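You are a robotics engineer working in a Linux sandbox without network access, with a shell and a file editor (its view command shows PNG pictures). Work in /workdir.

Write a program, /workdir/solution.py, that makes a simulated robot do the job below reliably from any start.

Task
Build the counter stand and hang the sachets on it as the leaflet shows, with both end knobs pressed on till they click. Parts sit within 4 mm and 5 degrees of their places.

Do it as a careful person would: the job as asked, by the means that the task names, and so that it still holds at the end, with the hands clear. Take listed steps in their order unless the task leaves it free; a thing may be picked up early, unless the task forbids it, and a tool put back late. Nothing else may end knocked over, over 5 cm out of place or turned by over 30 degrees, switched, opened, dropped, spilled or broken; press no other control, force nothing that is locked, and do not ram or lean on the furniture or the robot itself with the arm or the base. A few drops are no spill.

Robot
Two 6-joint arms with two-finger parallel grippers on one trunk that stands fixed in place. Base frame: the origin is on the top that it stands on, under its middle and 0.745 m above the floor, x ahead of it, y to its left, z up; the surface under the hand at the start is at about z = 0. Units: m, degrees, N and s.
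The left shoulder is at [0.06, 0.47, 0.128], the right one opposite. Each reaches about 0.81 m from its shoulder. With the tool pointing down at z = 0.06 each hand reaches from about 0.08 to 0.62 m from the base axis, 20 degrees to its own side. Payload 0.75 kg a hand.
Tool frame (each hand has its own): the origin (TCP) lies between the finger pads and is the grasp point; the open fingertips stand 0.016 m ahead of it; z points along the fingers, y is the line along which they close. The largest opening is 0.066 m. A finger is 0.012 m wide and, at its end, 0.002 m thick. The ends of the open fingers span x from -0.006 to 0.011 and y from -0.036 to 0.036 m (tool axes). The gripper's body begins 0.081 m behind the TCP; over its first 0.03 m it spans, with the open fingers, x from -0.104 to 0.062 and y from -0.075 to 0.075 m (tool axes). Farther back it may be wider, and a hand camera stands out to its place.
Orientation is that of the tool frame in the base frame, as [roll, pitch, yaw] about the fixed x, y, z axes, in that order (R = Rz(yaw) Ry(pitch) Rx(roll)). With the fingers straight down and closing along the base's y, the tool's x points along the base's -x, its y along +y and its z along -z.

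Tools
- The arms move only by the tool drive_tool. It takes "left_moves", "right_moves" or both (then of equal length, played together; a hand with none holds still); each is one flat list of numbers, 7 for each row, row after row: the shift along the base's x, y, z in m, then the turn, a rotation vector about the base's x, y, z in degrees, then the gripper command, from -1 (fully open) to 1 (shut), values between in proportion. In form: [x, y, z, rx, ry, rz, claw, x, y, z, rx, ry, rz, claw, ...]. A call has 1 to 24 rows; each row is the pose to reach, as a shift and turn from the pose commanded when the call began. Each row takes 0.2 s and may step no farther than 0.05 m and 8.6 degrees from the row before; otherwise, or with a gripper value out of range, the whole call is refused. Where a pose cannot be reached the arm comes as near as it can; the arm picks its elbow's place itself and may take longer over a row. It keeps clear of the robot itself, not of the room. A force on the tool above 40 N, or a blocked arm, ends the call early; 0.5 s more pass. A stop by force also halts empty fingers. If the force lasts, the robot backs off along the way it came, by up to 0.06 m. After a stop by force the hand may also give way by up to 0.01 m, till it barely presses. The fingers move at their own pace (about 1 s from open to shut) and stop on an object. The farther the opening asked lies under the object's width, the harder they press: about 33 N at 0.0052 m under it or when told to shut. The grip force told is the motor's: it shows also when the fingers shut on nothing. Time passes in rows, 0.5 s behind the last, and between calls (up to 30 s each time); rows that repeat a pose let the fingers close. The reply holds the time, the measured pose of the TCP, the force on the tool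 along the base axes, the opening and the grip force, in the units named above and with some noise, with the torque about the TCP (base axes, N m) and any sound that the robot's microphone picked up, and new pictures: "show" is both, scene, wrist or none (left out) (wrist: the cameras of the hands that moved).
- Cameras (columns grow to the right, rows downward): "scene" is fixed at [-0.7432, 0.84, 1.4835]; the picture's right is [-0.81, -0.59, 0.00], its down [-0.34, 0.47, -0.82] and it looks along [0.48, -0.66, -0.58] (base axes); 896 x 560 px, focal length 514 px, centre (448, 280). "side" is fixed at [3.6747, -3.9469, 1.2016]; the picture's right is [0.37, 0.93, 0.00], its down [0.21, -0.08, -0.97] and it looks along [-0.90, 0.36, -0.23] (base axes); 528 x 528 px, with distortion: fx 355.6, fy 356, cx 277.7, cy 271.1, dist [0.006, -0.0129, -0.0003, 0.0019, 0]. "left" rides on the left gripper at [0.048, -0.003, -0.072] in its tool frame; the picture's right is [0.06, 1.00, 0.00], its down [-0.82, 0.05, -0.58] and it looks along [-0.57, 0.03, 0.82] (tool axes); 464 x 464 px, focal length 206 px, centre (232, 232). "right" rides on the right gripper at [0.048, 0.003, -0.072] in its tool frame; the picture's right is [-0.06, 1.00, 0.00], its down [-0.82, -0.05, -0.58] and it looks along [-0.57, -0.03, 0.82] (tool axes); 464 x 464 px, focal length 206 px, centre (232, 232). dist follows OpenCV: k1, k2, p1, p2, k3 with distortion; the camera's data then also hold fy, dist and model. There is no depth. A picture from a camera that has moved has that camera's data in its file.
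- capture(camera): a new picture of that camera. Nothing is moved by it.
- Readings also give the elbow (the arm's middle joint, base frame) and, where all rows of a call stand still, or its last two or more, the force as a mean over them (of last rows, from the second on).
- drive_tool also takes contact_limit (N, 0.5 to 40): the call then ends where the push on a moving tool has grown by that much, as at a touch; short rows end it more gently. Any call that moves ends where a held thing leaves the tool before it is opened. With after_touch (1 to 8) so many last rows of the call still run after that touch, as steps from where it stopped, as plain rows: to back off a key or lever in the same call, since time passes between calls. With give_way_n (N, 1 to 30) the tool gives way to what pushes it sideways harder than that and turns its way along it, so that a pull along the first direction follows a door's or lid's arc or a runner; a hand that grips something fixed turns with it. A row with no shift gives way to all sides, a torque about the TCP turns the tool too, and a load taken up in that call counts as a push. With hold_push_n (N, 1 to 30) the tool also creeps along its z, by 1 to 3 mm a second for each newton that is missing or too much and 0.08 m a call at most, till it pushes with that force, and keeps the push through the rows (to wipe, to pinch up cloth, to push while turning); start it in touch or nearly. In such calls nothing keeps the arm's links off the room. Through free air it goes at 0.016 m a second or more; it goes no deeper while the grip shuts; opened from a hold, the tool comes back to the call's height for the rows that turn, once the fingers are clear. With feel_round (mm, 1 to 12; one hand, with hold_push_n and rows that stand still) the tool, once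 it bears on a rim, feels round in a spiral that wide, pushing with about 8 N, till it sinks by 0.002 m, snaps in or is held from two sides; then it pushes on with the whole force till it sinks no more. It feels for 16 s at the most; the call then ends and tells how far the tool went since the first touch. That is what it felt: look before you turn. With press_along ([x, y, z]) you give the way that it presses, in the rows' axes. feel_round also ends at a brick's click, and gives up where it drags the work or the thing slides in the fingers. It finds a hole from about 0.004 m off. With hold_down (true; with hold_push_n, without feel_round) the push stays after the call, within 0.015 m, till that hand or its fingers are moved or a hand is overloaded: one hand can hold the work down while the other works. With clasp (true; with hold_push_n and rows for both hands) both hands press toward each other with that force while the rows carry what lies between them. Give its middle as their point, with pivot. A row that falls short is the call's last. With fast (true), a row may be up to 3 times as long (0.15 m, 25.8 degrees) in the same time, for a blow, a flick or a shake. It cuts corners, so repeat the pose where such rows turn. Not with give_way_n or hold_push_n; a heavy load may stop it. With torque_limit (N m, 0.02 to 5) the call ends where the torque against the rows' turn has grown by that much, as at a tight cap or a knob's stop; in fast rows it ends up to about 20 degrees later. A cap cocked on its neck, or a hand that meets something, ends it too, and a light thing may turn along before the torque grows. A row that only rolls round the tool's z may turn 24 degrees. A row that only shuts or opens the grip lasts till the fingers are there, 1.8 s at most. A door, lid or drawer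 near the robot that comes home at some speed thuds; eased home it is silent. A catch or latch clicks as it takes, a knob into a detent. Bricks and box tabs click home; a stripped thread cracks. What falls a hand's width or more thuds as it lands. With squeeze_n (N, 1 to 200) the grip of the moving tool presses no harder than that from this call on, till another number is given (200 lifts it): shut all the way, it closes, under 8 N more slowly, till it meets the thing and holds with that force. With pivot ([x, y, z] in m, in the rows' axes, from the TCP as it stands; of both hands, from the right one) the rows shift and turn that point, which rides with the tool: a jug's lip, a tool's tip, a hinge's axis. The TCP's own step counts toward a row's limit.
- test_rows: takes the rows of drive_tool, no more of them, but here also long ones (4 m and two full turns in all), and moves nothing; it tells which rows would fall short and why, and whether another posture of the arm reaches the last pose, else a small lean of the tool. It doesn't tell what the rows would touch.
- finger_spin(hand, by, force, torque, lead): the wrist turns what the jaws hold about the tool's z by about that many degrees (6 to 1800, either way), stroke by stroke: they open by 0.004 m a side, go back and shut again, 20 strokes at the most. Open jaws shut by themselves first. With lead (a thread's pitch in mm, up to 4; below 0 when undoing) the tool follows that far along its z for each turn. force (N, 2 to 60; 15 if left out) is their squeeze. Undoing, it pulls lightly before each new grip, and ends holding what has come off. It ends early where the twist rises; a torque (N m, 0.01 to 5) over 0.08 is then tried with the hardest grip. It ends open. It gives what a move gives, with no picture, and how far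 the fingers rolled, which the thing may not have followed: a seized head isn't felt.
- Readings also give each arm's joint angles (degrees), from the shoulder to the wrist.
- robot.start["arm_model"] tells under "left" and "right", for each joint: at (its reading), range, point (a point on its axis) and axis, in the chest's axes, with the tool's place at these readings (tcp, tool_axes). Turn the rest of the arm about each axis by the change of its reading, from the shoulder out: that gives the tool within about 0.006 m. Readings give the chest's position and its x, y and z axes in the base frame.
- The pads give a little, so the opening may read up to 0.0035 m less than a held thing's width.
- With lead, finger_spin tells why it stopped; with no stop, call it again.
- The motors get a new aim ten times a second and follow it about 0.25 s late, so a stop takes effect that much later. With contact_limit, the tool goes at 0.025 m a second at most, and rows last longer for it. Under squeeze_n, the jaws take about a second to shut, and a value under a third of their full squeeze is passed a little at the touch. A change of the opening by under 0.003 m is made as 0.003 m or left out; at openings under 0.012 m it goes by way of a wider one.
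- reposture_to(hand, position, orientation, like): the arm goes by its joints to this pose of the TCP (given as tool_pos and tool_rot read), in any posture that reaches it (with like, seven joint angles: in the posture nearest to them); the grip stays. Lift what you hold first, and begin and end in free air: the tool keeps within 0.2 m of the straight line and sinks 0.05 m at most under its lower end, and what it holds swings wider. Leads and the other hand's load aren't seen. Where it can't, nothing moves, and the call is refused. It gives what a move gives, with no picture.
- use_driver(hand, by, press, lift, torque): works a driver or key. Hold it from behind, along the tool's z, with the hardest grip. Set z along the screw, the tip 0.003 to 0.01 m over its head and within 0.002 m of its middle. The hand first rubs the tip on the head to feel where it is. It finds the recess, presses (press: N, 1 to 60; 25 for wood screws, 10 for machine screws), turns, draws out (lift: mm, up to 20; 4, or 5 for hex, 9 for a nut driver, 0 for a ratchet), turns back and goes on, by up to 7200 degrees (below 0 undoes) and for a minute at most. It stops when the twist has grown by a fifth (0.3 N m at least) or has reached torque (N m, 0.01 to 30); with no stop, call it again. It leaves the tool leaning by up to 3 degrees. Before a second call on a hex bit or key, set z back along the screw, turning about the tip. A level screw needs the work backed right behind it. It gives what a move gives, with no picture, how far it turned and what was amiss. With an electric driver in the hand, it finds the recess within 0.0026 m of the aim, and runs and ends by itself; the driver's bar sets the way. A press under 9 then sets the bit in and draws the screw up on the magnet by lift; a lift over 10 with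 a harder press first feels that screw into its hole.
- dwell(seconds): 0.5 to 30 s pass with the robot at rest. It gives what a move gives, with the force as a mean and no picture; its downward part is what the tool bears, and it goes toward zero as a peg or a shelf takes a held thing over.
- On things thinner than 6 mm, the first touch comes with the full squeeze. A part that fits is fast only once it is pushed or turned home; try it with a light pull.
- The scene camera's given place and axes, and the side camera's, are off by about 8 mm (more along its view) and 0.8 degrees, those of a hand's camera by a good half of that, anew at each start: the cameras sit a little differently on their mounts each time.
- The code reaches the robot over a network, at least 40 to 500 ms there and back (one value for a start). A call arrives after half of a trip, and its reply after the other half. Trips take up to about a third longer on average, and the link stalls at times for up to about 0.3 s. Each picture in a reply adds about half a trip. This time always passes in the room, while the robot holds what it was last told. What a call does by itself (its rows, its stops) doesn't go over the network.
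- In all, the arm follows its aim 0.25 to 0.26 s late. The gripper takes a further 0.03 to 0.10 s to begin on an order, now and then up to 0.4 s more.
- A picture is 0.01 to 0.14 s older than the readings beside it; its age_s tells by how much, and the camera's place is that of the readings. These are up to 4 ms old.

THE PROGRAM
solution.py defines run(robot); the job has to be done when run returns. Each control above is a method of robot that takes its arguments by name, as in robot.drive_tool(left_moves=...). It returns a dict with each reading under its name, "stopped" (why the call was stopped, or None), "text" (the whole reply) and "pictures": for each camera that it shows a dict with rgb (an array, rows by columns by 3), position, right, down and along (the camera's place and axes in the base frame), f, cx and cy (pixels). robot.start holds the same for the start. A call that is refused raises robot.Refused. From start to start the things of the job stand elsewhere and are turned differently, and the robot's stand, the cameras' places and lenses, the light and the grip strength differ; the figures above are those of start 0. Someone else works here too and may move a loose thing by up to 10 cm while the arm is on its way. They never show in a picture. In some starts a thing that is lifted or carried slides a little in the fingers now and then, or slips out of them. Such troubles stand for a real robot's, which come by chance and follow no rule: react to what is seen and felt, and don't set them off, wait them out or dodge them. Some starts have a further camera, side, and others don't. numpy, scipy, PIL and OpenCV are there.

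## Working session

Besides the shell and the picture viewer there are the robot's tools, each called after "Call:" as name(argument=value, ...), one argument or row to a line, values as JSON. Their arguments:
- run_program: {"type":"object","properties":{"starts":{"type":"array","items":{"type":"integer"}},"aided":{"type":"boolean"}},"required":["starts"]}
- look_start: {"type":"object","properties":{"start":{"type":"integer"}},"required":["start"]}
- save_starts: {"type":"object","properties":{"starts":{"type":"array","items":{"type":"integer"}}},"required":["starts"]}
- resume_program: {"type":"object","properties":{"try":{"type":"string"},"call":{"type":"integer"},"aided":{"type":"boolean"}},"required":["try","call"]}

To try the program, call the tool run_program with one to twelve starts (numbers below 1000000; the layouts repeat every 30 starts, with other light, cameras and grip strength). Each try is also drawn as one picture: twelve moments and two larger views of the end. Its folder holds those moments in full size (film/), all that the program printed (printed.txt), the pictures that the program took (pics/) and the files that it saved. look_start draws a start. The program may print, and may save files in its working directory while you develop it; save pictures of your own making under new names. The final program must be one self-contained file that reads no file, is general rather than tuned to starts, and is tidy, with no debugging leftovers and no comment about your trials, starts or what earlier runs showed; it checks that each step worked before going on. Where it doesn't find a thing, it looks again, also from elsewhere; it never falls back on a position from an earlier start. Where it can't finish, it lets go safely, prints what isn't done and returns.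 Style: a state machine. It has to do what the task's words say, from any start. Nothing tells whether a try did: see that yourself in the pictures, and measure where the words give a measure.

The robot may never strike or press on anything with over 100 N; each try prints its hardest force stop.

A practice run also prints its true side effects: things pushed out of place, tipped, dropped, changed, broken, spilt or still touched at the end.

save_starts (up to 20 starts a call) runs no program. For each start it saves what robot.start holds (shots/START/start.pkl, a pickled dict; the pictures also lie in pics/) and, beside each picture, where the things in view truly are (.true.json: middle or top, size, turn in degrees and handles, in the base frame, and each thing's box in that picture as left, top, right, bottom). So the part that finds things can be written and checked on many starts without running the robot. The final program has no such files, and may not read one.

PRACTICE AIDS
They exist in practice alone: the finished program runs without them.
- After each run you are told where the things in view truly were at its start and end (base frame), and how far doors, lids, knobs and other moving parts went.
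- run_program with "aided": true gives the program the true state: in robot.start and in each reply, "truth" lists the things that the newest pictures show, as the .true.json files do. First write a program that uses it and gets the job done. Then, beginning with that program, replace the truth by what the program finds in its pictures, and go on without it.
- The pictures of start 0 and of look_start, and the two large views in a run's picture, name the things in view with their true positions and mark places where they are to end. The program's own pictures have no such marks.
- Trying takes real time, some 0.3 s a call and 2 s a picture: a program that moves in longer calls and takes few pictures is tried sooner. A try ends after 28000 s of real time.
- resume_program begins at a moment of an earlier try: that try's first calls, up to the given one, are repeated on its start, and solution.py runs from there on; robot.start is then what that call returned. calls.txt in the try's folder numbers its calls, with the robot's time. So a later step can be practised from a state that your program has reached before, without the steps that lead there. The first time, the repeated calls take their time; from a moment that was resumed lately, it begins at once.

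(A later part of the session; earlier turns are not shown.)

```bash
cd /workdir && cat src/62_grasps.py src/65_plan.py
```

```text
# ----------------------------------------------------------------------------
# Grasps (tool poses in the thing's frame) and the places that the leaflet shows.
# ----------------------------------------------------------------------------
Grasp = namedtuple("Grasp", "G width opening squeeze lying back cost")
HOVER = 0.05        # how far over a grasp the hand stops to look, and how far it lifts or backs off


def pinches(shape, leans, tip, width, spare, yaws=(0,), rolls=(0, 180), squeeze=200, lying=False):
    """Grasps with the fingertips' middle at tip(sin, cos of the lean), in mm along the yaw and up."""
    grasps = []
    for yaw, lean, roll in itertools.product(np.radians(yaws), np.radians(leans), np.radians(rolls)):
        ahead, up = tip(math.sin(lean), math.cos(lean))
        R = hand_axes(yaw, lean, roll)
        G = pose(axis_rot(2, yaw) @ (ahead, 0, up) * MM - R @ (FINGER_X, 0, FINGER_TIP), R)
        body = cKDTree(shape.cloud).query(apply(G, BODY_BALLS[:, :3]))[0] - BODY_BALLS[:, 3]
        if body.min() > 3 * MM:
            grasps.append(Grasp(G, width * MM, min((width + spare) * MM, WIDEST), squeeze, lying,
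                                -R[:, 2] if lying else EZ, 0.0 if lying else 1.5 * lean ** 2))
    return grasps


STANDING_GRASPS = {
    FOOT: pinches(FOOT, (0, 15, 28, 40), lambda s, c: (9 * s, 16.5 + 5 * s), 9, 22,
                  [side * yaw for side in (1, -1) for yaw in range(60, 121, 15)]),
    POST: pinches(POST, (0, 15, 28, 40), lambda s, c: (11 * s, 108.5 + 5 * s), 9, 20),
    RAIL: pinches(RAIL, (0, 15, 28, 40), lambda s, c: (5 * s, 1.5 + 5 * s), 30, 10, (90, -90)),
    HEADER: pinches(HEADER, (0, 15, 28, 40, 50), lambda s, c: (12 * s, 34), 3, 20, (90,)),
    SACHET: pinches(SACHET, (0, 12, 24, 35, 45), lambda s, c: (7 * s - 16, 67 + 3 * s), 3, 11, (90,)),
    KNOB: pinches(KNOB, (0, 15, 30), lambda s, c: (6 * s, 3.5 + 5 * s), 20, 16)}
LYING_GRASPS = {        # those off the middle or leaning aside are for things in tight spots
    POST: [grasp._replace(cost=abs(along - 62) / 40 + abs(yaw) / 25) for along in (62, 30, 84) for yaw in (0, 15, -15, 26, -26)
           for grasp in pinches(POST, (45, 60, 75, 90, 115), lambda s, c: (12 - 0.28 * abs(yaw) - (3 if yaw else 5) * abs(c), along - 10 * c),
                                17.4, 18 - abs(yaw) / 5, [yaw], lying=True)],
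    HEADER: [grasp for yaw in (0, 25, -25, 45, -45)
             for grasp in pinches(HEADER, [90], lambda s, c: (-3 - abs(yaw) / 7, 4), 8, 10, [yaw], (90, -90), lying=True)],
    SACHET: [grasp._replace(cost=abs(along - 30) / 10 + abs(yaw) / 6) for along in (30, 44) for yaw in (0, 7, -7)
             for grasp in pinches(SACHET, (45, 55, 70, 90, 115), lambda s, c: (7.5 - 0.3 * abs(yaw) - 5 * abs(c), along - 6 * c),
                                  44, 22 - abs(yaw), [yaw], squeeze=6, lying=True)],
    KNOB: [grasp._replace(cost=abs(yaw) / 10) for yaw in (0, 14, -14)
           for grasp in pinches(KNOB, (45, 60, 90, 115), lambda s, c: (8 - 0.25 * abs(yaw) - 5 * abs(c), 2.5 + 5 * s), 20, 16, [yaw], lying=True)]}


def grasps_of(shape, T):
    return (STANDING_GRASPS if T[2, 2] > math.cos(40 * DEG) else LYING_GRASPS).get(shape, [])


def underhand(shape, grasp):
    """Whether a finger is under the thing when that is upright, so that it is let go once it is on its pins."""
    return shape is HEADER and grasp.lying


def stances(shape, T):
    """The poses in which a thing is just the same; when it lies, its x points down."""
    if T[2, 2] > math.cos(40 * DEG):
        count = shape.symmetry or 24
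        return T @ pose(R=axis_rot(2, np.arange(count) * 2 * math.pi / count))
    if shape.symmetry == ROUND:
        return pose(T[:3, 3], frame(T[:3, 2], -EZ))[None]
    return (T @ flat_pose(0, 0, 0, math.pi * (T[2, 0] > 0 and shape.symmetry == 2)))[None]


def spun_like(shape, T, like):
    """Of the poses in which a thing is just the same, the one nearest to another."""
    if shape.symmetry == ROUND:
        return pose(T[:3, 3], frame(T[:3, 2], like[:3, 0]))
    return T @ flat_pose(0, 0, 0, math.pi * (T[:3, 1] @ like[:3, 1] < 0 and shape.symmetry == 2))


class Place:
    """Where a thing belongs.  Its way in is given as shifts from the seat: ready, poised, the stages of the entry, onward."""

    def __init__(self, step, shape, colour, y=0.0):
        self.step, self.shape, self.colour, self.y, self.thing = step, shape, colour, y, None

    def __str__(self):
        return "step %d, %s %s" % (self.step, self.colour, self.shape.kind)

    def takes(self, thing):
        return (thing.shape, thing.colour) == (self.shape, self.colour)

    def miss(self, thing, shift=np.zeros(3)):
        """How far each hole of a thing is from where a shift from the seat has it, in the seat's axes."""
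        seat = self.seat()
        there = spun_like(self.shape, seat @ pose(shift), thing.T)
        return (apply(thing.T, self.holes) - apply(there, self.holes)) @ seat[:3, :3]

    def holds(self, thing):
        """Whether the thing sits here well enough."""
        seat = self.seat()
        miss, turn = np.abs(self.miss(thing)).max(0), gap(spun_like(self.shape, seat, thing.T), thing.T)[1]
        return miss[self.along] < (7 if self.shape is POST else 3.2) * MM and miss.max() < 7 * MM and turn < 4.2 * DEG

    def admit(self, thing):
        """Takes a thing for placed; a post or a knob is hard to see well, but can only rest at the seat's height."""
        seat = self.seat()
        self.thing, thing.T = thing, seat if self.shape is KNOB else spun_like(self.shape, thing.T, seat)
        if self.shape is POST:
            thing.T[2, 3] = seat[2, 3]

    def way_out(self, thing):
        """The shifts from the seat by which a thing leaves; none if it is not on the pins or the peg."""
        miss, way = self.miss(thing).mean(0), [self.ready, self.poised, *itertools.chain(*self.entry), *self.onward[:-1]]
        near = norm(np.delete(miss, self.along)) < 14 * MM and miss[self.along] > -20 * MM and thing.upright
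        return [shift for shift in way[::-1] if near and shift[self.along] > miss[self.along] - MM]


class PinPlace(Place):
    """On one or two pins, given as (place below, tip of its pin); the seat is `depth` under the tips."""
    along, play = 2, 1.0 * MM       # the axis of the way in, and how well the holes are to be lined up across it

    def __init__(self, step, shape, colour, pins, depth):
        super().__init__(step, shape, colour, np.mean([below.y + tip[1] for below, tip in pins]))
        self.pins, self.supports = pins, list(dict.fromkeys(below for below, _ in pins))
        self.holes = np.array([(0, below.y + tip[1] - self.y, 0) for below, tip in pins])
        self.ready, self.poised = (depth + 14 * MM) * EZ, (depth + 4 * MM) * EZ
        self.entry = [[(depth - sunk) * EZ] for sunk in (7 * MM, 15 * MM) if sunk < depth - 5 * MM] or [[1.5 * MM * EZ]]
        self.onward = [-1.5 * MM * EZ]
        self.depth = depth

    def seat(self):
        tips = np.array([apply(below.thing.T, tip) for below, tip in self.pins])
        yaw = yaw_of(tips[-1] - tips[0]) - math.pi / 2 if len(tips) > 1 else 0.0
        return flat_pose(*tips.mean(0) - self.depth * EZ, yaw)


class PegPlace(Place):
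    """On a peg of a rail."""
    OUT, SLACK = 32 * MM, HOLE_RADIUS - PEG_RADIUS
    along, play = 0, 1.6 * MM

    def __init__(self, step, colour, rail, y):
        super().__init__(step, SACHET, colour, y)
        self.supports, self.holes = [rail], np.array([SACHET_HOLE_Z * EZ])
        self.ready, self.poised, *way = [np.array([x - self.OUT, 0, z - PEG_Z + self.SLACK]) for x, z in np.array(
            [(80, 12.5), (68, 12.5), (62, 12), (55, 8.5), (49, 5.8), (32, 5.5), (32, 2)]) * MM]
        self.entry, self.onward = [way[:2]], way[2:]

    def seat(self):
        rail = self.supports[0].thing.T
        hole = apply(rail, (self.OUT, self.y, PEG_Z)) - self.SLACK * EZ
        return flat_pose(*hole - SACHET_HOLE_Z * EZ, yaw_of(rail[:3, 0]))


def leaflet():
    """The places in the leaflet's order.  Seen from the front, the stand's y runs to the right."""
    foot, pin = Place(1, FOOT, "grey"), POST_TOP - POST_SHOULDER
    black = [PinPlace(2, POST, "black", [(foot, (0, y, FOOT_PIN_TOP))], FOOT_PIN_TOP - FOOT_TOP) for y in (-PIN_Y, PIN_Y)]
    lower = PinPlace(3, RAIL, "red", [(post, POST_TOP * EZ) for post in black], pin)
    tips = [(0, y, pin) for y in (-PIN_Y, PIN_Y)]       # of the pins that stand out of a rail
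    chrome = [PinPlace(5, POST, "chrome", [(lower, tip)], pin - RAIL_TOP) for tip in tips]
    upper = PinPlace(6, RAIL, "red", [(post, POST_TOP * EZ) for post in chrome], pin)
    header = PinPlace(8, HEADER, "yellow", [(upper, tip) for tip in tips], pin - RAIL_TOP)
    row = ("orange", "green", "blue", "purple")
    return [foot, *black, lower, *[PegPlace(4, colour, lower, y) for colour, y in zip(row, PEG_YS)],
            *chrome, upper, *[PegPlace(7, colour, upper, y) for colour, y in zip(row[::-1], PEG_YS)],
            header, *[PinPlace(9, KNOB, "gold", [(header, tip - RAIL_TOP * EZ)], pin - RAIL_TOP - HEADER_BAR_TOP) for tip in tips]]
# ----------------------------------------------------------------------------
# Planning: which hand takes what by which grasp, and from where to look.
# ----------------------------------------------------------------------------
Carry = namedtuple("Carry", "cost hand thing grasp stance goal place")      # no place: to be parked at the goal
Swing = namedtuple("Swing", "cost y path later hand grasp")     # the pin at y takes the foot along the path
FOOT_PIVOT = np.array([35, 125]) * MM       # the foot turns about this point of the end that is not pulled
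STAND_X = 0.27      # where the line of pins is to be, so that both arms reach all of the stand


def other_hand(hand):
    return HANDS[1 - HANDS.index(hand)]


def cheapest(plans):
    return min((plan for plan in plans if plan and plan.cost < np.inf), key=lambda plan: plan.cost, default=None)


def lies_on(upper, lower):
    return not upper.upright and upper.middle[2] > lower.middle[2] and np.sum(covered([upper]) & covered([lower])) > 10


def best_ends(room, grasps, poses, shifts):
    """For each grasp, the cost of the best of a thing's poses and that pose; the hand passes the shifts."""
    if not grasps:
        return np.zeros(0), poses[:0]
    tools = poses[None] @ np.array([grasp.G for grasp in grasps])[:, None]
    backs = np.einsum("pij,gj->gpi", poses[:, :3, :3], np.array([grasp.back for grasp in grasps]))
    ways = np.stack([shifted(tools, 0 * backs + shift) for shift in (np.zeros(3), *shifts(backs))], 2)
    costs = np.array([room.costs(way, grasp.opening) for way, grasp in zip(ways, grasps)])
    return costs.min(1), poses[costs.argmin(1)]


class Planner:
    def __init__(self, bench):
        self.bench, self.arms, self.failures = bench, bench.rig.arms, []

    def pick_ends(self, room, shape, T):
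        return best_ends(room, grasps_of(shape, T), stances(shape, T), lambda back: (HOVER / 2 * EZ, (HOVER + 0.005) * EZ))

    def put_ends(self, room, grasps, shape, goal, ready):
        return best_ends(room, grasps, stances(shape, goal), lambda back: (ready / 2, ready, HOVER / 2 * back, HOVER * back))

    def mistrust(self, hand, thing, grasp):
        """What a grasp costs the more for having failed again and again."""
        return 2 * max(sum((c.hand, c.thing) == (hand, thing) and np.allclose(c.grasp.G, grasp.G) for c in self.failures) - 1, 0)

    def joined(self, hand, thing, grasps, picks, puts, place):
        costs = picks[0] + puts[0] + [grasp.cost + self.mistrust(hand, thing, grasp) for grasp in grasps]
        if len(costs):
            k = costs.argmin()
            return Carry(costs[k], hand, thing, grasps[k], picks[1][k], puts[1][k], place)

    def place_ends(self, room, grasps, place):
        short = place.entry[-1][-1] * any(underhand(place.shape, grasp) for grasp in grasps)
        seat = place.seat() @ pose(short)
        return self.put_ends(room, grasps, place.shape, seat, seat[:3, :3] @ (place.ready - short))

    def direct(self, thing, place):
        """The best way to take a thing straight to its place."""
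        if thing.shape in (SACHET, KNOB) and not thing.upright:
            return None
        grasps, plans = grasps_of(thing.shape, thing.T), []
        for hand in HANDS:
            room = self.bench.room(hand, without=[thing])
            picks = self.pick_ends(room, thing.shape, thing.T)
            if np.isfinite(picks[0]).any():
                plans.append(self.joined(hand, thing, grasps, picks, self.place_ends(room, grasps, place), place))
        return cheapest(plans)

    def parking_poses(self, thing, tilt, keep_out, near):
        """For free spots on the bench top, the best first, the poses in which a thing can rest there."""
        bench, shape = self.bench, thing.shape
        taken = covered([other for other in bench.known() if other is not thing]) | ~bench.where | keep_out
        clear = ndimage.distance_transform_edt(np.pad(~taken, 1))[1:-1, 1:-1] * CELL
        worth = 1 + 8 * np.minimum(clear, 0.06) - norm(SPOTS - near[:2]) - 3 * np.maximum(SPOTS[..., 0] - 0.42, 0)
        yaws = np.arange(0, 360 / shape.symmetry if shape.symmetry else 1, 45) if tilt == 0 else np.arange(0, 360, 45)
        spots = SPOTS[clear > 0.026]
        for i in peaks(worth[clear > 0.026], spots, 40, 0.035):
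            poses = [flat_pose(*spots[i], 0, yaw * DEG) @ resting(shape, tilt) for yaw in yaws]
            yield [T for T in poses if on_map(clear, apply(T, shape.cloud[::4])).min() > 0.014]

    def parking(self, thing, place=None, keep_out=False):
        """The best way to stand a thing where it can be taken again; failing that, to lay it where it can be stood up."""
        shape = thing.shape
        rooms = {hand: self.bench.room(hand, without=[thing]) for hand in HANDS}
        holder = next((arm for arm in self.arms.values() if arm.held is thing), None)
        if holder:
            grasps, picks = [holder.grasp._replace(G=inv(holder.grip))], {holder.hand: (np.zeros(1), thing.T[None])}
        else:
            grasps = grasps_of(shape, thing.T)
            picks = {hand: self.pick_ends(rooms[hand], shape, thing.T) for hand in HANDS}
        picks = {hand: ends for hand, ends in picks.items() if np.isfinite(ends[0]).any()}
        near = place.seat()[:3, 3] - 0.15 * EX if place else thing.middle
        for tilt in RESTS[shape] if grasps and grasps[0].lying else [0]:
            later = grasps_of(shape, resting(shape, tilt))
            if tilt and shape is not HEADER:
                onward = dict.fromkeys(HANDS, np.array([0 if grasp.G[2, 2] < -0.6 else np.inf for grasp in later]))
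            else:
                onward = {hand: np.array([grasp.cost for grasp in later])
                          + (self.place_ends(rooms[hand], later, place)[0] if place else 0) for hand in HANDS}
            takers, plans = [hand for hand in HANDS if np.isfinite(onward[hand]).any()], []
            for rank, goals in enumerate(self.parking_poses(thing, tilt, keep_out, near) if picks and takers else []):
                for goal in goals:
                    first = cheapest(self.joined(hand, thing, grasps, picks[hand],
                                                 self.put_ends(rooms[hand], grasps, shape, goal, HOVER * EZ), None) for hand in picks)
                    if first:
                        then = min((self.pick_ends(rooms[hand], shape, goal)[0] + onward[hand]).min() for hand in takers)
                        plans.append(first._replace(cost=first.cost + then + 0.1 * rank))
                if cheapest(plans) and 0.1 * rank + 1.5 > cheapest(plans).cost:
                    break
            if cheapest(plans):
                return cheapest(plans)
        return None

    def next_carry(self, places, vacant):
        """The next carry toward filling the vacant places of one step, the farthest reach first."""
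        loose = [thing for thing in self.bench.loose(places) if not thing.lost]

        def candidates(place):
            twin = [p for p in places if p is not place and p.thing is None and (p.shape, p.colour) == (place.shape, place.colour)]
            things = [thing for thing in loose if place.takes(thing)]
            here, there = [apply(places[0].thing.T, (0, p.y, 0))[1] for p in (place, (twin or [place])[0])]
            return sorted(things, key=lambda thing: (thing.middle[1] - here) ** 2 - 1.01 * bool(twin) * (thing.middle[1] - there) ** 2)

        def reach(place):
            return min([norm(place.seat()[:3, 3] - SHOULDER["left" if thing.middle[1] > 0 else "right"])
                        for thing in candidates(place)[:1]], default=0)

        for place in sorted(vacant, key=reach, reverse=True):
            for thing in candidates(place):
                carry = cheapest(self.parking(other, keep_out=covered([thing], 0.05)) for other in loose if lies_on(other, thing))
                if carry:
                    return carry
                carry = self.direct(thing, place)
                if not carry or carry.cost > 4:
                    relay = self.parking(thing, place)
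                    carry = cheapest([carry, relay and relay._replace(cost=relay.cost + 2 + 3 * thing.parked)])
                if carry:
                    return carry
        for thing in candidates(vacant[0]):
            carry = self.clearing(thing.cloud(), [other for other in loose if other is not thing], covered([thing], 0.08))
            if carry:
                return carry
        for thing in candidates(vacant[0]):
            thing.lost = True
        raise Trouble("no way was found to do %s" % vacant[0])

    def clearing(self, points, things, keep_out):
        """A carry that takes the nearest of the things away from the points."""
        tree = cKDTree(points)
        for distance, _, thing in sorted((tree.query(thing.cloud()[::5])[0].min(), k, thing) for k, thing in enumerate(things)):
            carry = distance < 0.08 and self.parking(thing, keep_out=keep_out)
            if carry:
                return carry
        return None

    def walks(self, foot, count=12000):
        """Ways to walk the foot to its place, swinging one pin after the other: the best for each way to begin."""
        bench, rng, yaw = self.bench, np.random.default_rng(0), yaw_of(foot.T[:3, 0])
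        turn = wrap(math.pi - yaw)
        stops = rng.uniform(min(0, turn) - 0.5, max(0, turn) + 0.5, (count, 5))
        stops[np.arange(5) >= rng.integers(0, 5, (count, 1))] = turn
        swings = np.diff(stops, prepend=0)
        sides = np.repeat(rng.choice((-1, 1), (count, 1)) * (-1) ** np.arange(5), 6, 1)
        ahead = np.exp(1j * (yaw + np.cumsum(np.repeat(swings / 6, 6, 1), 1)))
        origins = complex(*foot.T[:2, 3]) - np.cumsum(
            (FOOT_PIVOT[0] - 1j * sides * FOOT_PIVOT[1]) * np.diff(ahead, prepend=np.exp(1j * yaw)), 1)

        def nearest(taken, points):
            free = (ndimage.distance_transform_edt(~taken) - ndimage.distance_transform_edt(taken)) * CELL
            return on_map(free, np.stack([points.real, points.imag, 0 * points.real], -1))

        walls = (covered([thing for thing in bench.things if thing.shape is TRAY]) | ~bench.where
                 | covered([thing for thing in bench.present() if thing.upright and thing is not foot], 0.008))
        tall = covered([thing for thing in bench.present() if thing.cloud()[:, 2].max() > 0.05]) | ROBOT_FEET
        pins = origins + 1j * sides * PIN_Y * ahead
        reach = np.min([np.abs(pins - complex(*shoulder[:2])) for shoulder in SHOULDER.values()], 0)
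        rim = np.min([nearest(walls, origins + complex(x, y) * ahead) for x, y, _ in
                      box(FOOT.corners[:, 0].min() + np.array([0, 0.12]), np.linspace(-0.13, 0.13, 7), [0])], 0)
        strains = (40 * np.maximum(0.012 - rim, 0) + 6 * np.maximum(0.06 - nearest(tall, pins), 0)
                   + 12 * np.maximum(reach - 0.6, 0)) * np.repeat(swings != 0, 6, 1)
        costs = (np.sum(np.abs(swings) + 0.7 * (swings != 0), 1) + strains.sum(1)
                 + 1200 * (origins[:, -1].real - STAND_X) ** 2 + 8 * np.abs(origins[:, -1].imag) + 9 * (np.abs(swings[:, 0]) < 6 * DEG))
        walks = []
        for side, way in itertools.product((-1, 1), (-1, 1)):
            k = np.argmin(costs + 99 * ((sides[:, 0] != side) | (swings[:, 0] * way < 0)))
            angles = np.linspace(0, swings[k, 0], int(abs(swings[k, 0]) / (5 * DEG)) + 2)
            pivot = apply(foot.T, (FOOT_PIVOT[0], -sides[k, 0] * FOOT_PIVOT[1], 0))
            path = np.array([turned(flat_pose(*foot.T[:2, 3], 0, yaw), axis_rot(2, a), pivot) for a in angles])
            later = [flat_pose(p.real, p.imag, 0, np.angle(h)) for p, h in zip(origins[k], ahead[k])]
            walks.append(Swing(costs[k], sides[k, 0] * PIN_Y, path, later, None, None))
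        return sorted(walks, key=lambda walk: walk.cost)

    def swing(self, foot, walk):
        """The hand and the grasp on the pin, its pads square to the pull, for as much of a walk's first swing as can be."""
        grasps = [grasp._replace(G=shifted(grasp.G, walk.y * EY)) for grasp in STANDING_GRASPS[FOOT]]
        tools = walk.path[None] @ np.array([grasp.G for grasp in grasps])[:, None]
        left = np.linspace(1, 0, len(walk.path))
        plans = []
        for hand, arm in self.arms.items():
            room = self.bench.room(hand, without=[foot])
            low, high = (room.costs(shifted(tools, rise * EZ)[:, :, None], grasps[0].opening, 0.025, 7 * MM) for rise in (0, HOVER))
            low[:, 1:][~(np.abs(np.diff(arm.model.rough_joints(tools), axis=1)).max(-1) < 30 * DEG)] = np.inf
            costs = np.maximum(np.maximum.accumulate(low, 1), np.maximum(high, high[:, :1]))
            costs = 0.3 * (costs + [[grasp.cost + 4 * grasp.G[1, 1] ** 2] for grasp in grasps]) + (left > 0) + 2 * left
            costs[:, :min(3, len(left) - 1)] = np.inf
            k, end = np.unravel_index(costs.argmin(), costs.shape)
            plans.append(walk._replace(cost=walk.cost + costs[k, end], path=walk.path[:end + 1], hand=hand, grasp=grasps[k]))
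        return cheapest(plans)

    def vantage(self, hand, target, points, room, screens=(), unlike=(), distance=0.17, pitch=30 * DEG):
        """Joints, the best first, from which the hand's camera faces the target and sees the points.

        It should look from another side than along the `unlike` directions."""
        arm, mount = self.arms[hand], self.arms[hand].model.mount()
        far, down, around, roll = (a.ravel() for a in np.meshgrid(
            distance * np.array([0.85, 1.05, 1.3, 1.6]), np.radians([12, 25, 38, 52, 68]),
            np.arange(24) * 15 * DEG, np.arange(8) * 45 * DEG))
        axes = axis_rot(2, around) @ axis_rot(1, math.pi / 2 + down) @ axis_rot(2, roll)
        sights, R = axes[..., 2], axes @ axis_rot(1, 14 * DEG)
        eyes = target - far[:, None] * sights
        tools = pose(eyes - R @ mount[:3, 3], R)
        q = arm.model.rough_joints(tools)
        cost = (strain(q) + 3 * np.log(far / distance) ** 2 + 4 * (far - distance) + 2 * (down - pitch) ** 2
                + 0.12 * np.nan_to_num(np.abs(q - arm.q)).sum(1))
        for sight in unlike:
            cost = cost + 2 * (sights @ sight) ** 4
        order = [k for k in np.argsort(cost)[:600] if cost[k] < np.inf]
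        gaps = room.gaps(q[order], arm.opening) if order else []
        plans = []
        for k, clearance in [(k, clearance) for k, clearance in zip(order, gaps) if clearance > 0.018][:150]:
            ahead = apply(inv(tools[k] @ mount), points)
            unseen = ((np.abs(ahead[:, :2]).max(1) > ahead[:, 2]) | pierced(eyes[k], points, list(screens), 0.9)
                      | pierced(eyes[k], points, finger_planes(tools[k], arm.opening)))
            plans.append((cost[k] + 3.5 * unseen.mean() + 30 * max(0.035 - clearance, 0), k))
        goals = []
        for _, k in sorted(plans):
            if len(goals) < 6 and all(np.abs(q[k] - goal)[:3].max() > 6 * DEG for goal in goals):
                goals.append(q[k])
        return goals
```

```bash
cd /workdir && cat src/70_bench.py
```

```text
# ----------------------------------------------------------------------------
# The bench: what is known about the things on it, and the looks that tell it.
# ----------------------------------------------------------------------------
SURVEY = (      # the left hand's x, y, z, yaw, lean and roll; the right hand mirrors them
    (0.19, 0.14, 0.28, -70, 10, -90), (0.37, 0.19, 0.29, 80, 5, 0), (0.37, 0.14, 0.3, 80, -15, 0),
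    (0.19, 0.27, 0.29, 30, 30, 0), (0.25, 0.34, 0.29, 60, 35, 0), (0.29, 0.49, 0.27, -10, 45, -70),
    (0.23, 0.19, 0.27, -80, 35, 0), (0.37, 0.24, 0.27, -110, -15, 0), (0.26, 0.55, 0.28, -110, -15, 0),
    (0.35, 0.55, 0.3, -30, 0, 70), (0.36, 0.49, 0.29, -90, 30, 20), (0.27, 0.55, 0.3, -60, 30, 0))
FOUND = {TRAY: 0.1, FOOT: 0.27, RAIL: 0.27, HEADER: 0.27, SACHET: 0.21, POST: 0.34, KNOB: 0.27}      # least scores of new finds
SEEN = 0.25         # the least score of a thing that is seen again where it was expected


def survey_joints(hand, x, y, z, yaw, lean, roll):
    side = np.sign(SHOULDER[hand][1])
    return ik(hand, pose((x, side * y, z), hand_axes(side * yaw * DEG, lean * DEG, side * roll * DEG)))


def fixtures(where, points):
    """A cloud over the robot's own body and over whatever stands around the worktop."""
    around = ndimage.binary_erosion(~where, iterations=2, border_value=1) & ~ROBOT_FEET
    depth = ndimage.distance_transform_edt(around) * CELL
    height = np.minimum(0.05 + depth, 0.1)
    tall = points[on_map(around & (depth > 0.02), points) & (points[:, 2] > 0.05) & (points[:, 2] < 0.4)
                  & (norm(points[:, :2] - (0.5, 0)) < 0.6) & (np.abs(points[:, 0] - 0.55) < 0.2)]
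    if len(tall) >= 8:
        terms, keep = np.column_stack([tall[:, :2], np.ones(len(tall))]), slice(None)
        for _ in range(5):
            slope = np.linalg.lstsq(terms[keep], tall[keep, 2], rcond=None)[0]
            miss = np.abs(terms @ slope - tall[:, 2])
            keep = miss < 2.5 * np.median(miss) + MM
        board = cKDTree(tall[keep, :2]).query(SPOTS)[0] < 0.16
        height = np.where(board, np.clip(SPOTS @ slope[:2] + slope[2] + 0.015, 0.015, 0.3), height)
    shown = around & (depth < 0.2) & (np.indices(depth.shape).sum(0) % 2 == 0)
    clouds = [np.column_stack([SPOTS[shown], height[shown]])]
    clouds += [np.column_stack([SPOTS[shown & (depth < 0.01)], share * height[shown & (depth < 0.01)]]) for share in (0.4, 0.7)]
    clouds += [Shape.skin(piece) for piece in ROBOT_BODY]
    return thinned(np.vstack(clouds), 8 * MM)


def grip_freedom(thing, tool, loose):
    """How a held thing may sit otherwise than believed: mostly it slides and turns between the pads."""
    x, y, z = tool[:3, :3].T
    lever, firm = thing.middle - tool[:3, 3], 0.3 + 0.3 * loose
    shifts = [np.r_[way, 0, 0, 0] for way in (2 * MM * loose * x, 1.5 * MM * firm * y, 2 * MM * loose * z)]
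    turns = [np.r_[np.cross(way, lever), way] for way in (1.5 * DEG * firm * x, 2.5 * DEG * loose * y, 1.5 * DEG * firm * z)]
    return np.column_stack(shifts + turns)


def seat_freedom(shape, loose):
    """How a part may sit on the stand otherwise than believed."""
    turn = {FOOT: 0, RAIL: 0.3, HEADER: 0.3, SACHET: 6}.get(shape, 0)
    return freedom(MM, 0.4 * MM, (3 if shape is SACHET else 0.4) * DEG, turn * DEG) * max(loose, 0.6)


class Bench:
    def __init__(self, rig):
        self.rig, self.things = rig, []
        self.views = []     # of the bench since a thing was last moved
        self.gains = dict.fromkeys(HANDS, np.ones(3, np.float32))
        self.where = ~ROBOT_FEET
        self.fixtures = fixtures(self.where, np.zeros((0, 3)))

    def loose(self, places):
        placed = [place.thing for place in places]
        return [thing for thing in solids(self.things) if thing not in placed]

    def present(self):
        return [thing for thing in solids(self.things) if not thing.lost]

    def room(self, hand, without=(), extra=(), floor=0.0):
        held = [arm.held for arm in self.rig.arms.values()]
        clouds = [thing.cloud() for thing in self.present() if thing not in [*without, *held]]
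        return Room(self.rig.arms[hand], [self.fixtures, *clouds, *extra], np.maximum(ground_map(self.things), floor))

    def view(self, hand, picture):
        arm, other = self.rig.arms[hand], self.rig.arms[other_hand(hand)]
        view = View(arm.model, picture, arm.width)
        view.screens = hand_planes(other.tool, other.width)
        balance(view, self.gains[hand])
        return view

    def look(self, hand):
        view = self.view(hand, self.rig.call("capture", camera=hand)["pictures"][hand])
        self.rig.arms[hand].q = view.q
        return view

    def survey(self):
        """Looks over the bench with both hands, calibrates the arms on the pictures and finds the kit."""
        rig, views, mounts = self.rig, [], {hand: [] for hand in HANDS}
        rig.follow(paced({hand: [arm.q, survey_joints(hand, 0.28, 0.22, 0.29, 0, 0, 0)] for hand, arm in rig.arms.items()}, FAST))
        for hand in HANDS:
            rig.synchronise(hand)
        for stop in SURVEY:
            reply = rig.follow(paced({hand: [arm.q, survey_joints(hand, *stop)] for hand, arm in rig.arms.items()}, FAST), show="wrist")
            for hand in HANDS:
                mounts[hand].append(inv(read_tool(reply, hand)) @ read_camera(reply["pictures"][hand]))
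                views.append(self.view(hand, reply["pictures"][hand]))
        for hand, arm in rig.arms.items():
            M = np.array(mounts[hand])
            arm.model.nominal_mount = pose(M[:, :3, 3].mean(0), Rotation.from_matrix(M[:, :3, :3]).mean().as_matrix())
        self.study(views)

    def study(self, views):
        for view in views:
            view.place()
        bundle = Bundle({hand: arm.model for hand, arm in self.rig.arms.items()}, views)
        for scale in (30, 10, 4, 2, 1, 0.7, 0.7):
            bundle.step(scale)
        for view in views:
            view.gain = np.ones(3, np.float32)
        for hand in HANDS:
            self.gains[hand] = WOOD / np.median(np.vstack([wood_samples(view, 1) for view in views if view.hand == hand]), 0)
        for view in views:
            balance(view, self.gains[view.hand])
        self.things = [Thing(shape, colour, np.eye(4)) for shape, colour, count in KIT for _ in range(count)]
        for thing in self.things:
            thing.lost, thing.searches = True, 1
        self.find(views, [thing for thing in self.things if thing.shape in (TRAY, FOOT, RAIL)], ~ROBOT_FEET)
        refine(bundle, self.known(), 3)
        self.where = worktop(Votes(views), self.known())
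        self.find(views, [thing for thing in self.things if thing.lost], self.where)
        refine(bundle, self.known(), 3)
        self.things = [thing for thing in self.things if not (thing.lost and thing.shape is TRAY)]
        self.fixtures, self.views = fixtures(self.where, bundle.sure_points()), views

    def known(self):
        return [thing for thing in self.things if not thing.lost]

    def find(self, views, wanted, where):
        """Looks for lost things in the views."""
        votes = None
        for (shape, colour), group in itertools.groupby(wanted, lambda thing: (thing.shape, thing.colour)):
            group = list(group)
            if votes is None or shape is POST:
                votes = Votes(views, self.known())
            for thing, (score, found) in zip(group, detect(votes, shape, colour, len(group), self.known(), where)):
                LOG("find", thing, score, found.middle / MM, angle(found.T[:3, 2], EZ) / DEG)  #dev
                if score > FOUND[shape]:
                    thing.T, thing.lost, thing.searches = found.T, False, 0

    def review(self, views, loose):
        """Checks in new views that the loose things are where they were, and looks for those that are not."""
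        self.views, doubted = self.views[len(views) - 40:] + views, []
        for thing in loose:
            chosen = [] if thing.lost else best_views(thing, views)
            if len(chosen) > 2 and not self.sight(thing, chosen, loose_freedom(thing.shape, 0.6, 0.5)):
                doubted.append(thing)
        for thing in doubted:
            thing.lost = True
        self.find(self.views, [thing for thing in self.things if thing.lost], self.where)
        for thing in doubted:
            thing.lost = False

    def sight(self, thing, views, free, search=True, least=SEEN):
        """Fits a thing where it is expected; tells whether it is there."""
        result = fit(thing, thing.T, views, free, self.present(), search)
        match = paint_match(thing, result.T, views, self.present())
        LOG("sight", thing, result.score, result.count, match, (apply(result.T, thing.shape.middle) - thing.middle) / MM, angle(result.T[:3, 2], EZ) / DEG)  #dev
        seen = (result.score > least and result.count >= (8 if thing.shape is KNOB else 12) and match > 0.15
                and (thing.shape not in (RAIL, HEADER) or ends_match(thing, result.T, views, self.present())))
        if seen:
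            thing.T = result.T
        return seen

    def align(self, views, stand, apart, target, reach):
        """Sets right, by all views at once: the stand, its parts `apart`, each arm's bias and the first hand's grip.

        Tells which of these were seen.  All twists are about the target."""
        arms = [self.rig.arms[view.hand] for view in views]
        held, tool = arms[0].held, views[0].tool
        sigmas = {"stand": freedom(2 * MM * reach, 0, 0, 0.5 * DEG * reach)}
        sigmas.update({arm: freedom(1.5 * MM, 1.5 * MM, 0.4 * DEG, 0.4 * DEG) for arm in arms})
        sigmas.update({thing: recentred(thing.T[:3, 3], target) @ seat_freedom(thing.shape, reach) for thing in apart})
        if held:
            held.T = tool @ arms[0].grip
            sigmas[held] = recentred(held.middle, target) @ grip_freedom(held, tool, reach)
        F = {key: np.hstack([sigma * (other is key) for other, sigma in sigmas.items()]) for key in sigmas}
        base = Group([thing for thing in stand if thing not in apart], target)
        bodies = [("stand", base, np.eye(4), view, arm.bias, F[arm] + F["stand"]) for view, arm in zip(views, arms)]
        bodies += [(thing, thing, thing.T, view, arm.bias, F[arm] + F["stand"] + F[thing]) for thing in apart for view, arm in zip(views, arms)]
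        bodies += [(held, held, held.T, view, arm.bias @ inv(arms[0].bias), F[arm] - F[arms[0]] + F[held])
                   for view, arm in zip(views[::-1], arms[::-1]) if held]
        orders = (bodies, bodies[::-1]) if reach > 0.5 else [bodies]
        _, x, seen = max((self.weigh(order, target, reach) for order in orders), key=lambda outcome: outcome[0])
        for view, arm in zip(views, arms):
            arm.bias = nudged(np.eye(4), F[arm] @ x, target)
            view.carry(inv(arm.bias))
        for thing in dict.fromkeys(stand + apart):
            thing.T = nudged(thing.T, (F["stand"] + F.get(thing, 0)) @ x, target)
        if held:
            arms[0].grip = inv(tool) @ spun_like(held.shape, nudged(held.T, F[held] @ x, target), held.T)
            held.T = views[0].tool @ arms[0].grip
        LOG("  aligned", *[v for key in F for v in (getattr(key, "hand", key), (F[key] @ x)[:3] / MM)])  #dev
        return seen

    def weigh(self, bodies, target, reach):
        """Fits the bodies one by one, each near where those before put it: how well all fits, the unknowns, what was seen."""
        sightings, seen, merit, worth, count = [], set(), {}, 0.0, bodies[0][-1].shape[1]
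        x, spread = fused(sightings, count)
        for key, body, T, view, bias, slopes in bodies:
            middle = apply(T, body.shape.middle)
            slopes = recentred(target, middle) @ slopes
            U, S, _ = np.linalg.svd(slopes @ spread @ slopes.T + freedom(0.7 * MM, 0.7 * MM, 0.2 * DEG, 0.2 * DEG) ** 2)
            guess = nudged(T, slopes @ x, middle) if sightings and reach > 0.5 else bias @ T
            free = U * np.sqrt(S) * min(1, 0.2 + reach)
            result = fit(body, guess, [view], free, self.present(), search=reach > 0.5)
            odd = norm(np.linalg.solve(free, twist_of(result.T @ inv(guess), middle)))
            LOG("  saw", view.hand[0], key, result.score, result.count, twist_of(result.T @ inv(T), target)[:3] / MM, odd)  #dev
            merit[key] = merit.get(key, 0) + (result.score - SEEN) * result.count
            if result.score > SEEN + 0.03 * max(odd - 3, 0) and result.count >= 8:
                seen.add(key)
                worth += (result.score - SEEN) * min(result.count, 60)
                sightings.append((slopes, twist_of(result.T @ inv(T), middle), result.rows * min(2, math.sqrt(60 / result.count))))
                x, spread = fused(sightings, count)
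        LOG("  saw worth", worth, x @ x)  #dev
        return worth - 0.25 * x @ x, x, {key for key in seen if merit[key] > 0}

    def measure_grip(self, arm):
        """Looks how the thing sits in a hand and tells whether it does; a knob or a sachet that is edge on shows little."""
        thing, view = arm.held, self.look(arm.hand)
        tool, clear = view.tool, thing.shape not in (SACHET, KNOB) or arm.grasp.lying
        thing.T = tool @ arm.grip
        seen = any(self.sight(thing, [view], grip_freedom(thing, tool, loose), clear) for loose in ((1.0, 3.0) if clear else [0.3]))
        arm.grip = inv(tool) @ spun_like(thing.shape, thing.T, tool @ arm.grip)
        thing.T = tool @ arm.grip
        SHOT(self, [view], thing.middle)  #dev
        return seen or thing.shape in (SACHET, KNOB)
```

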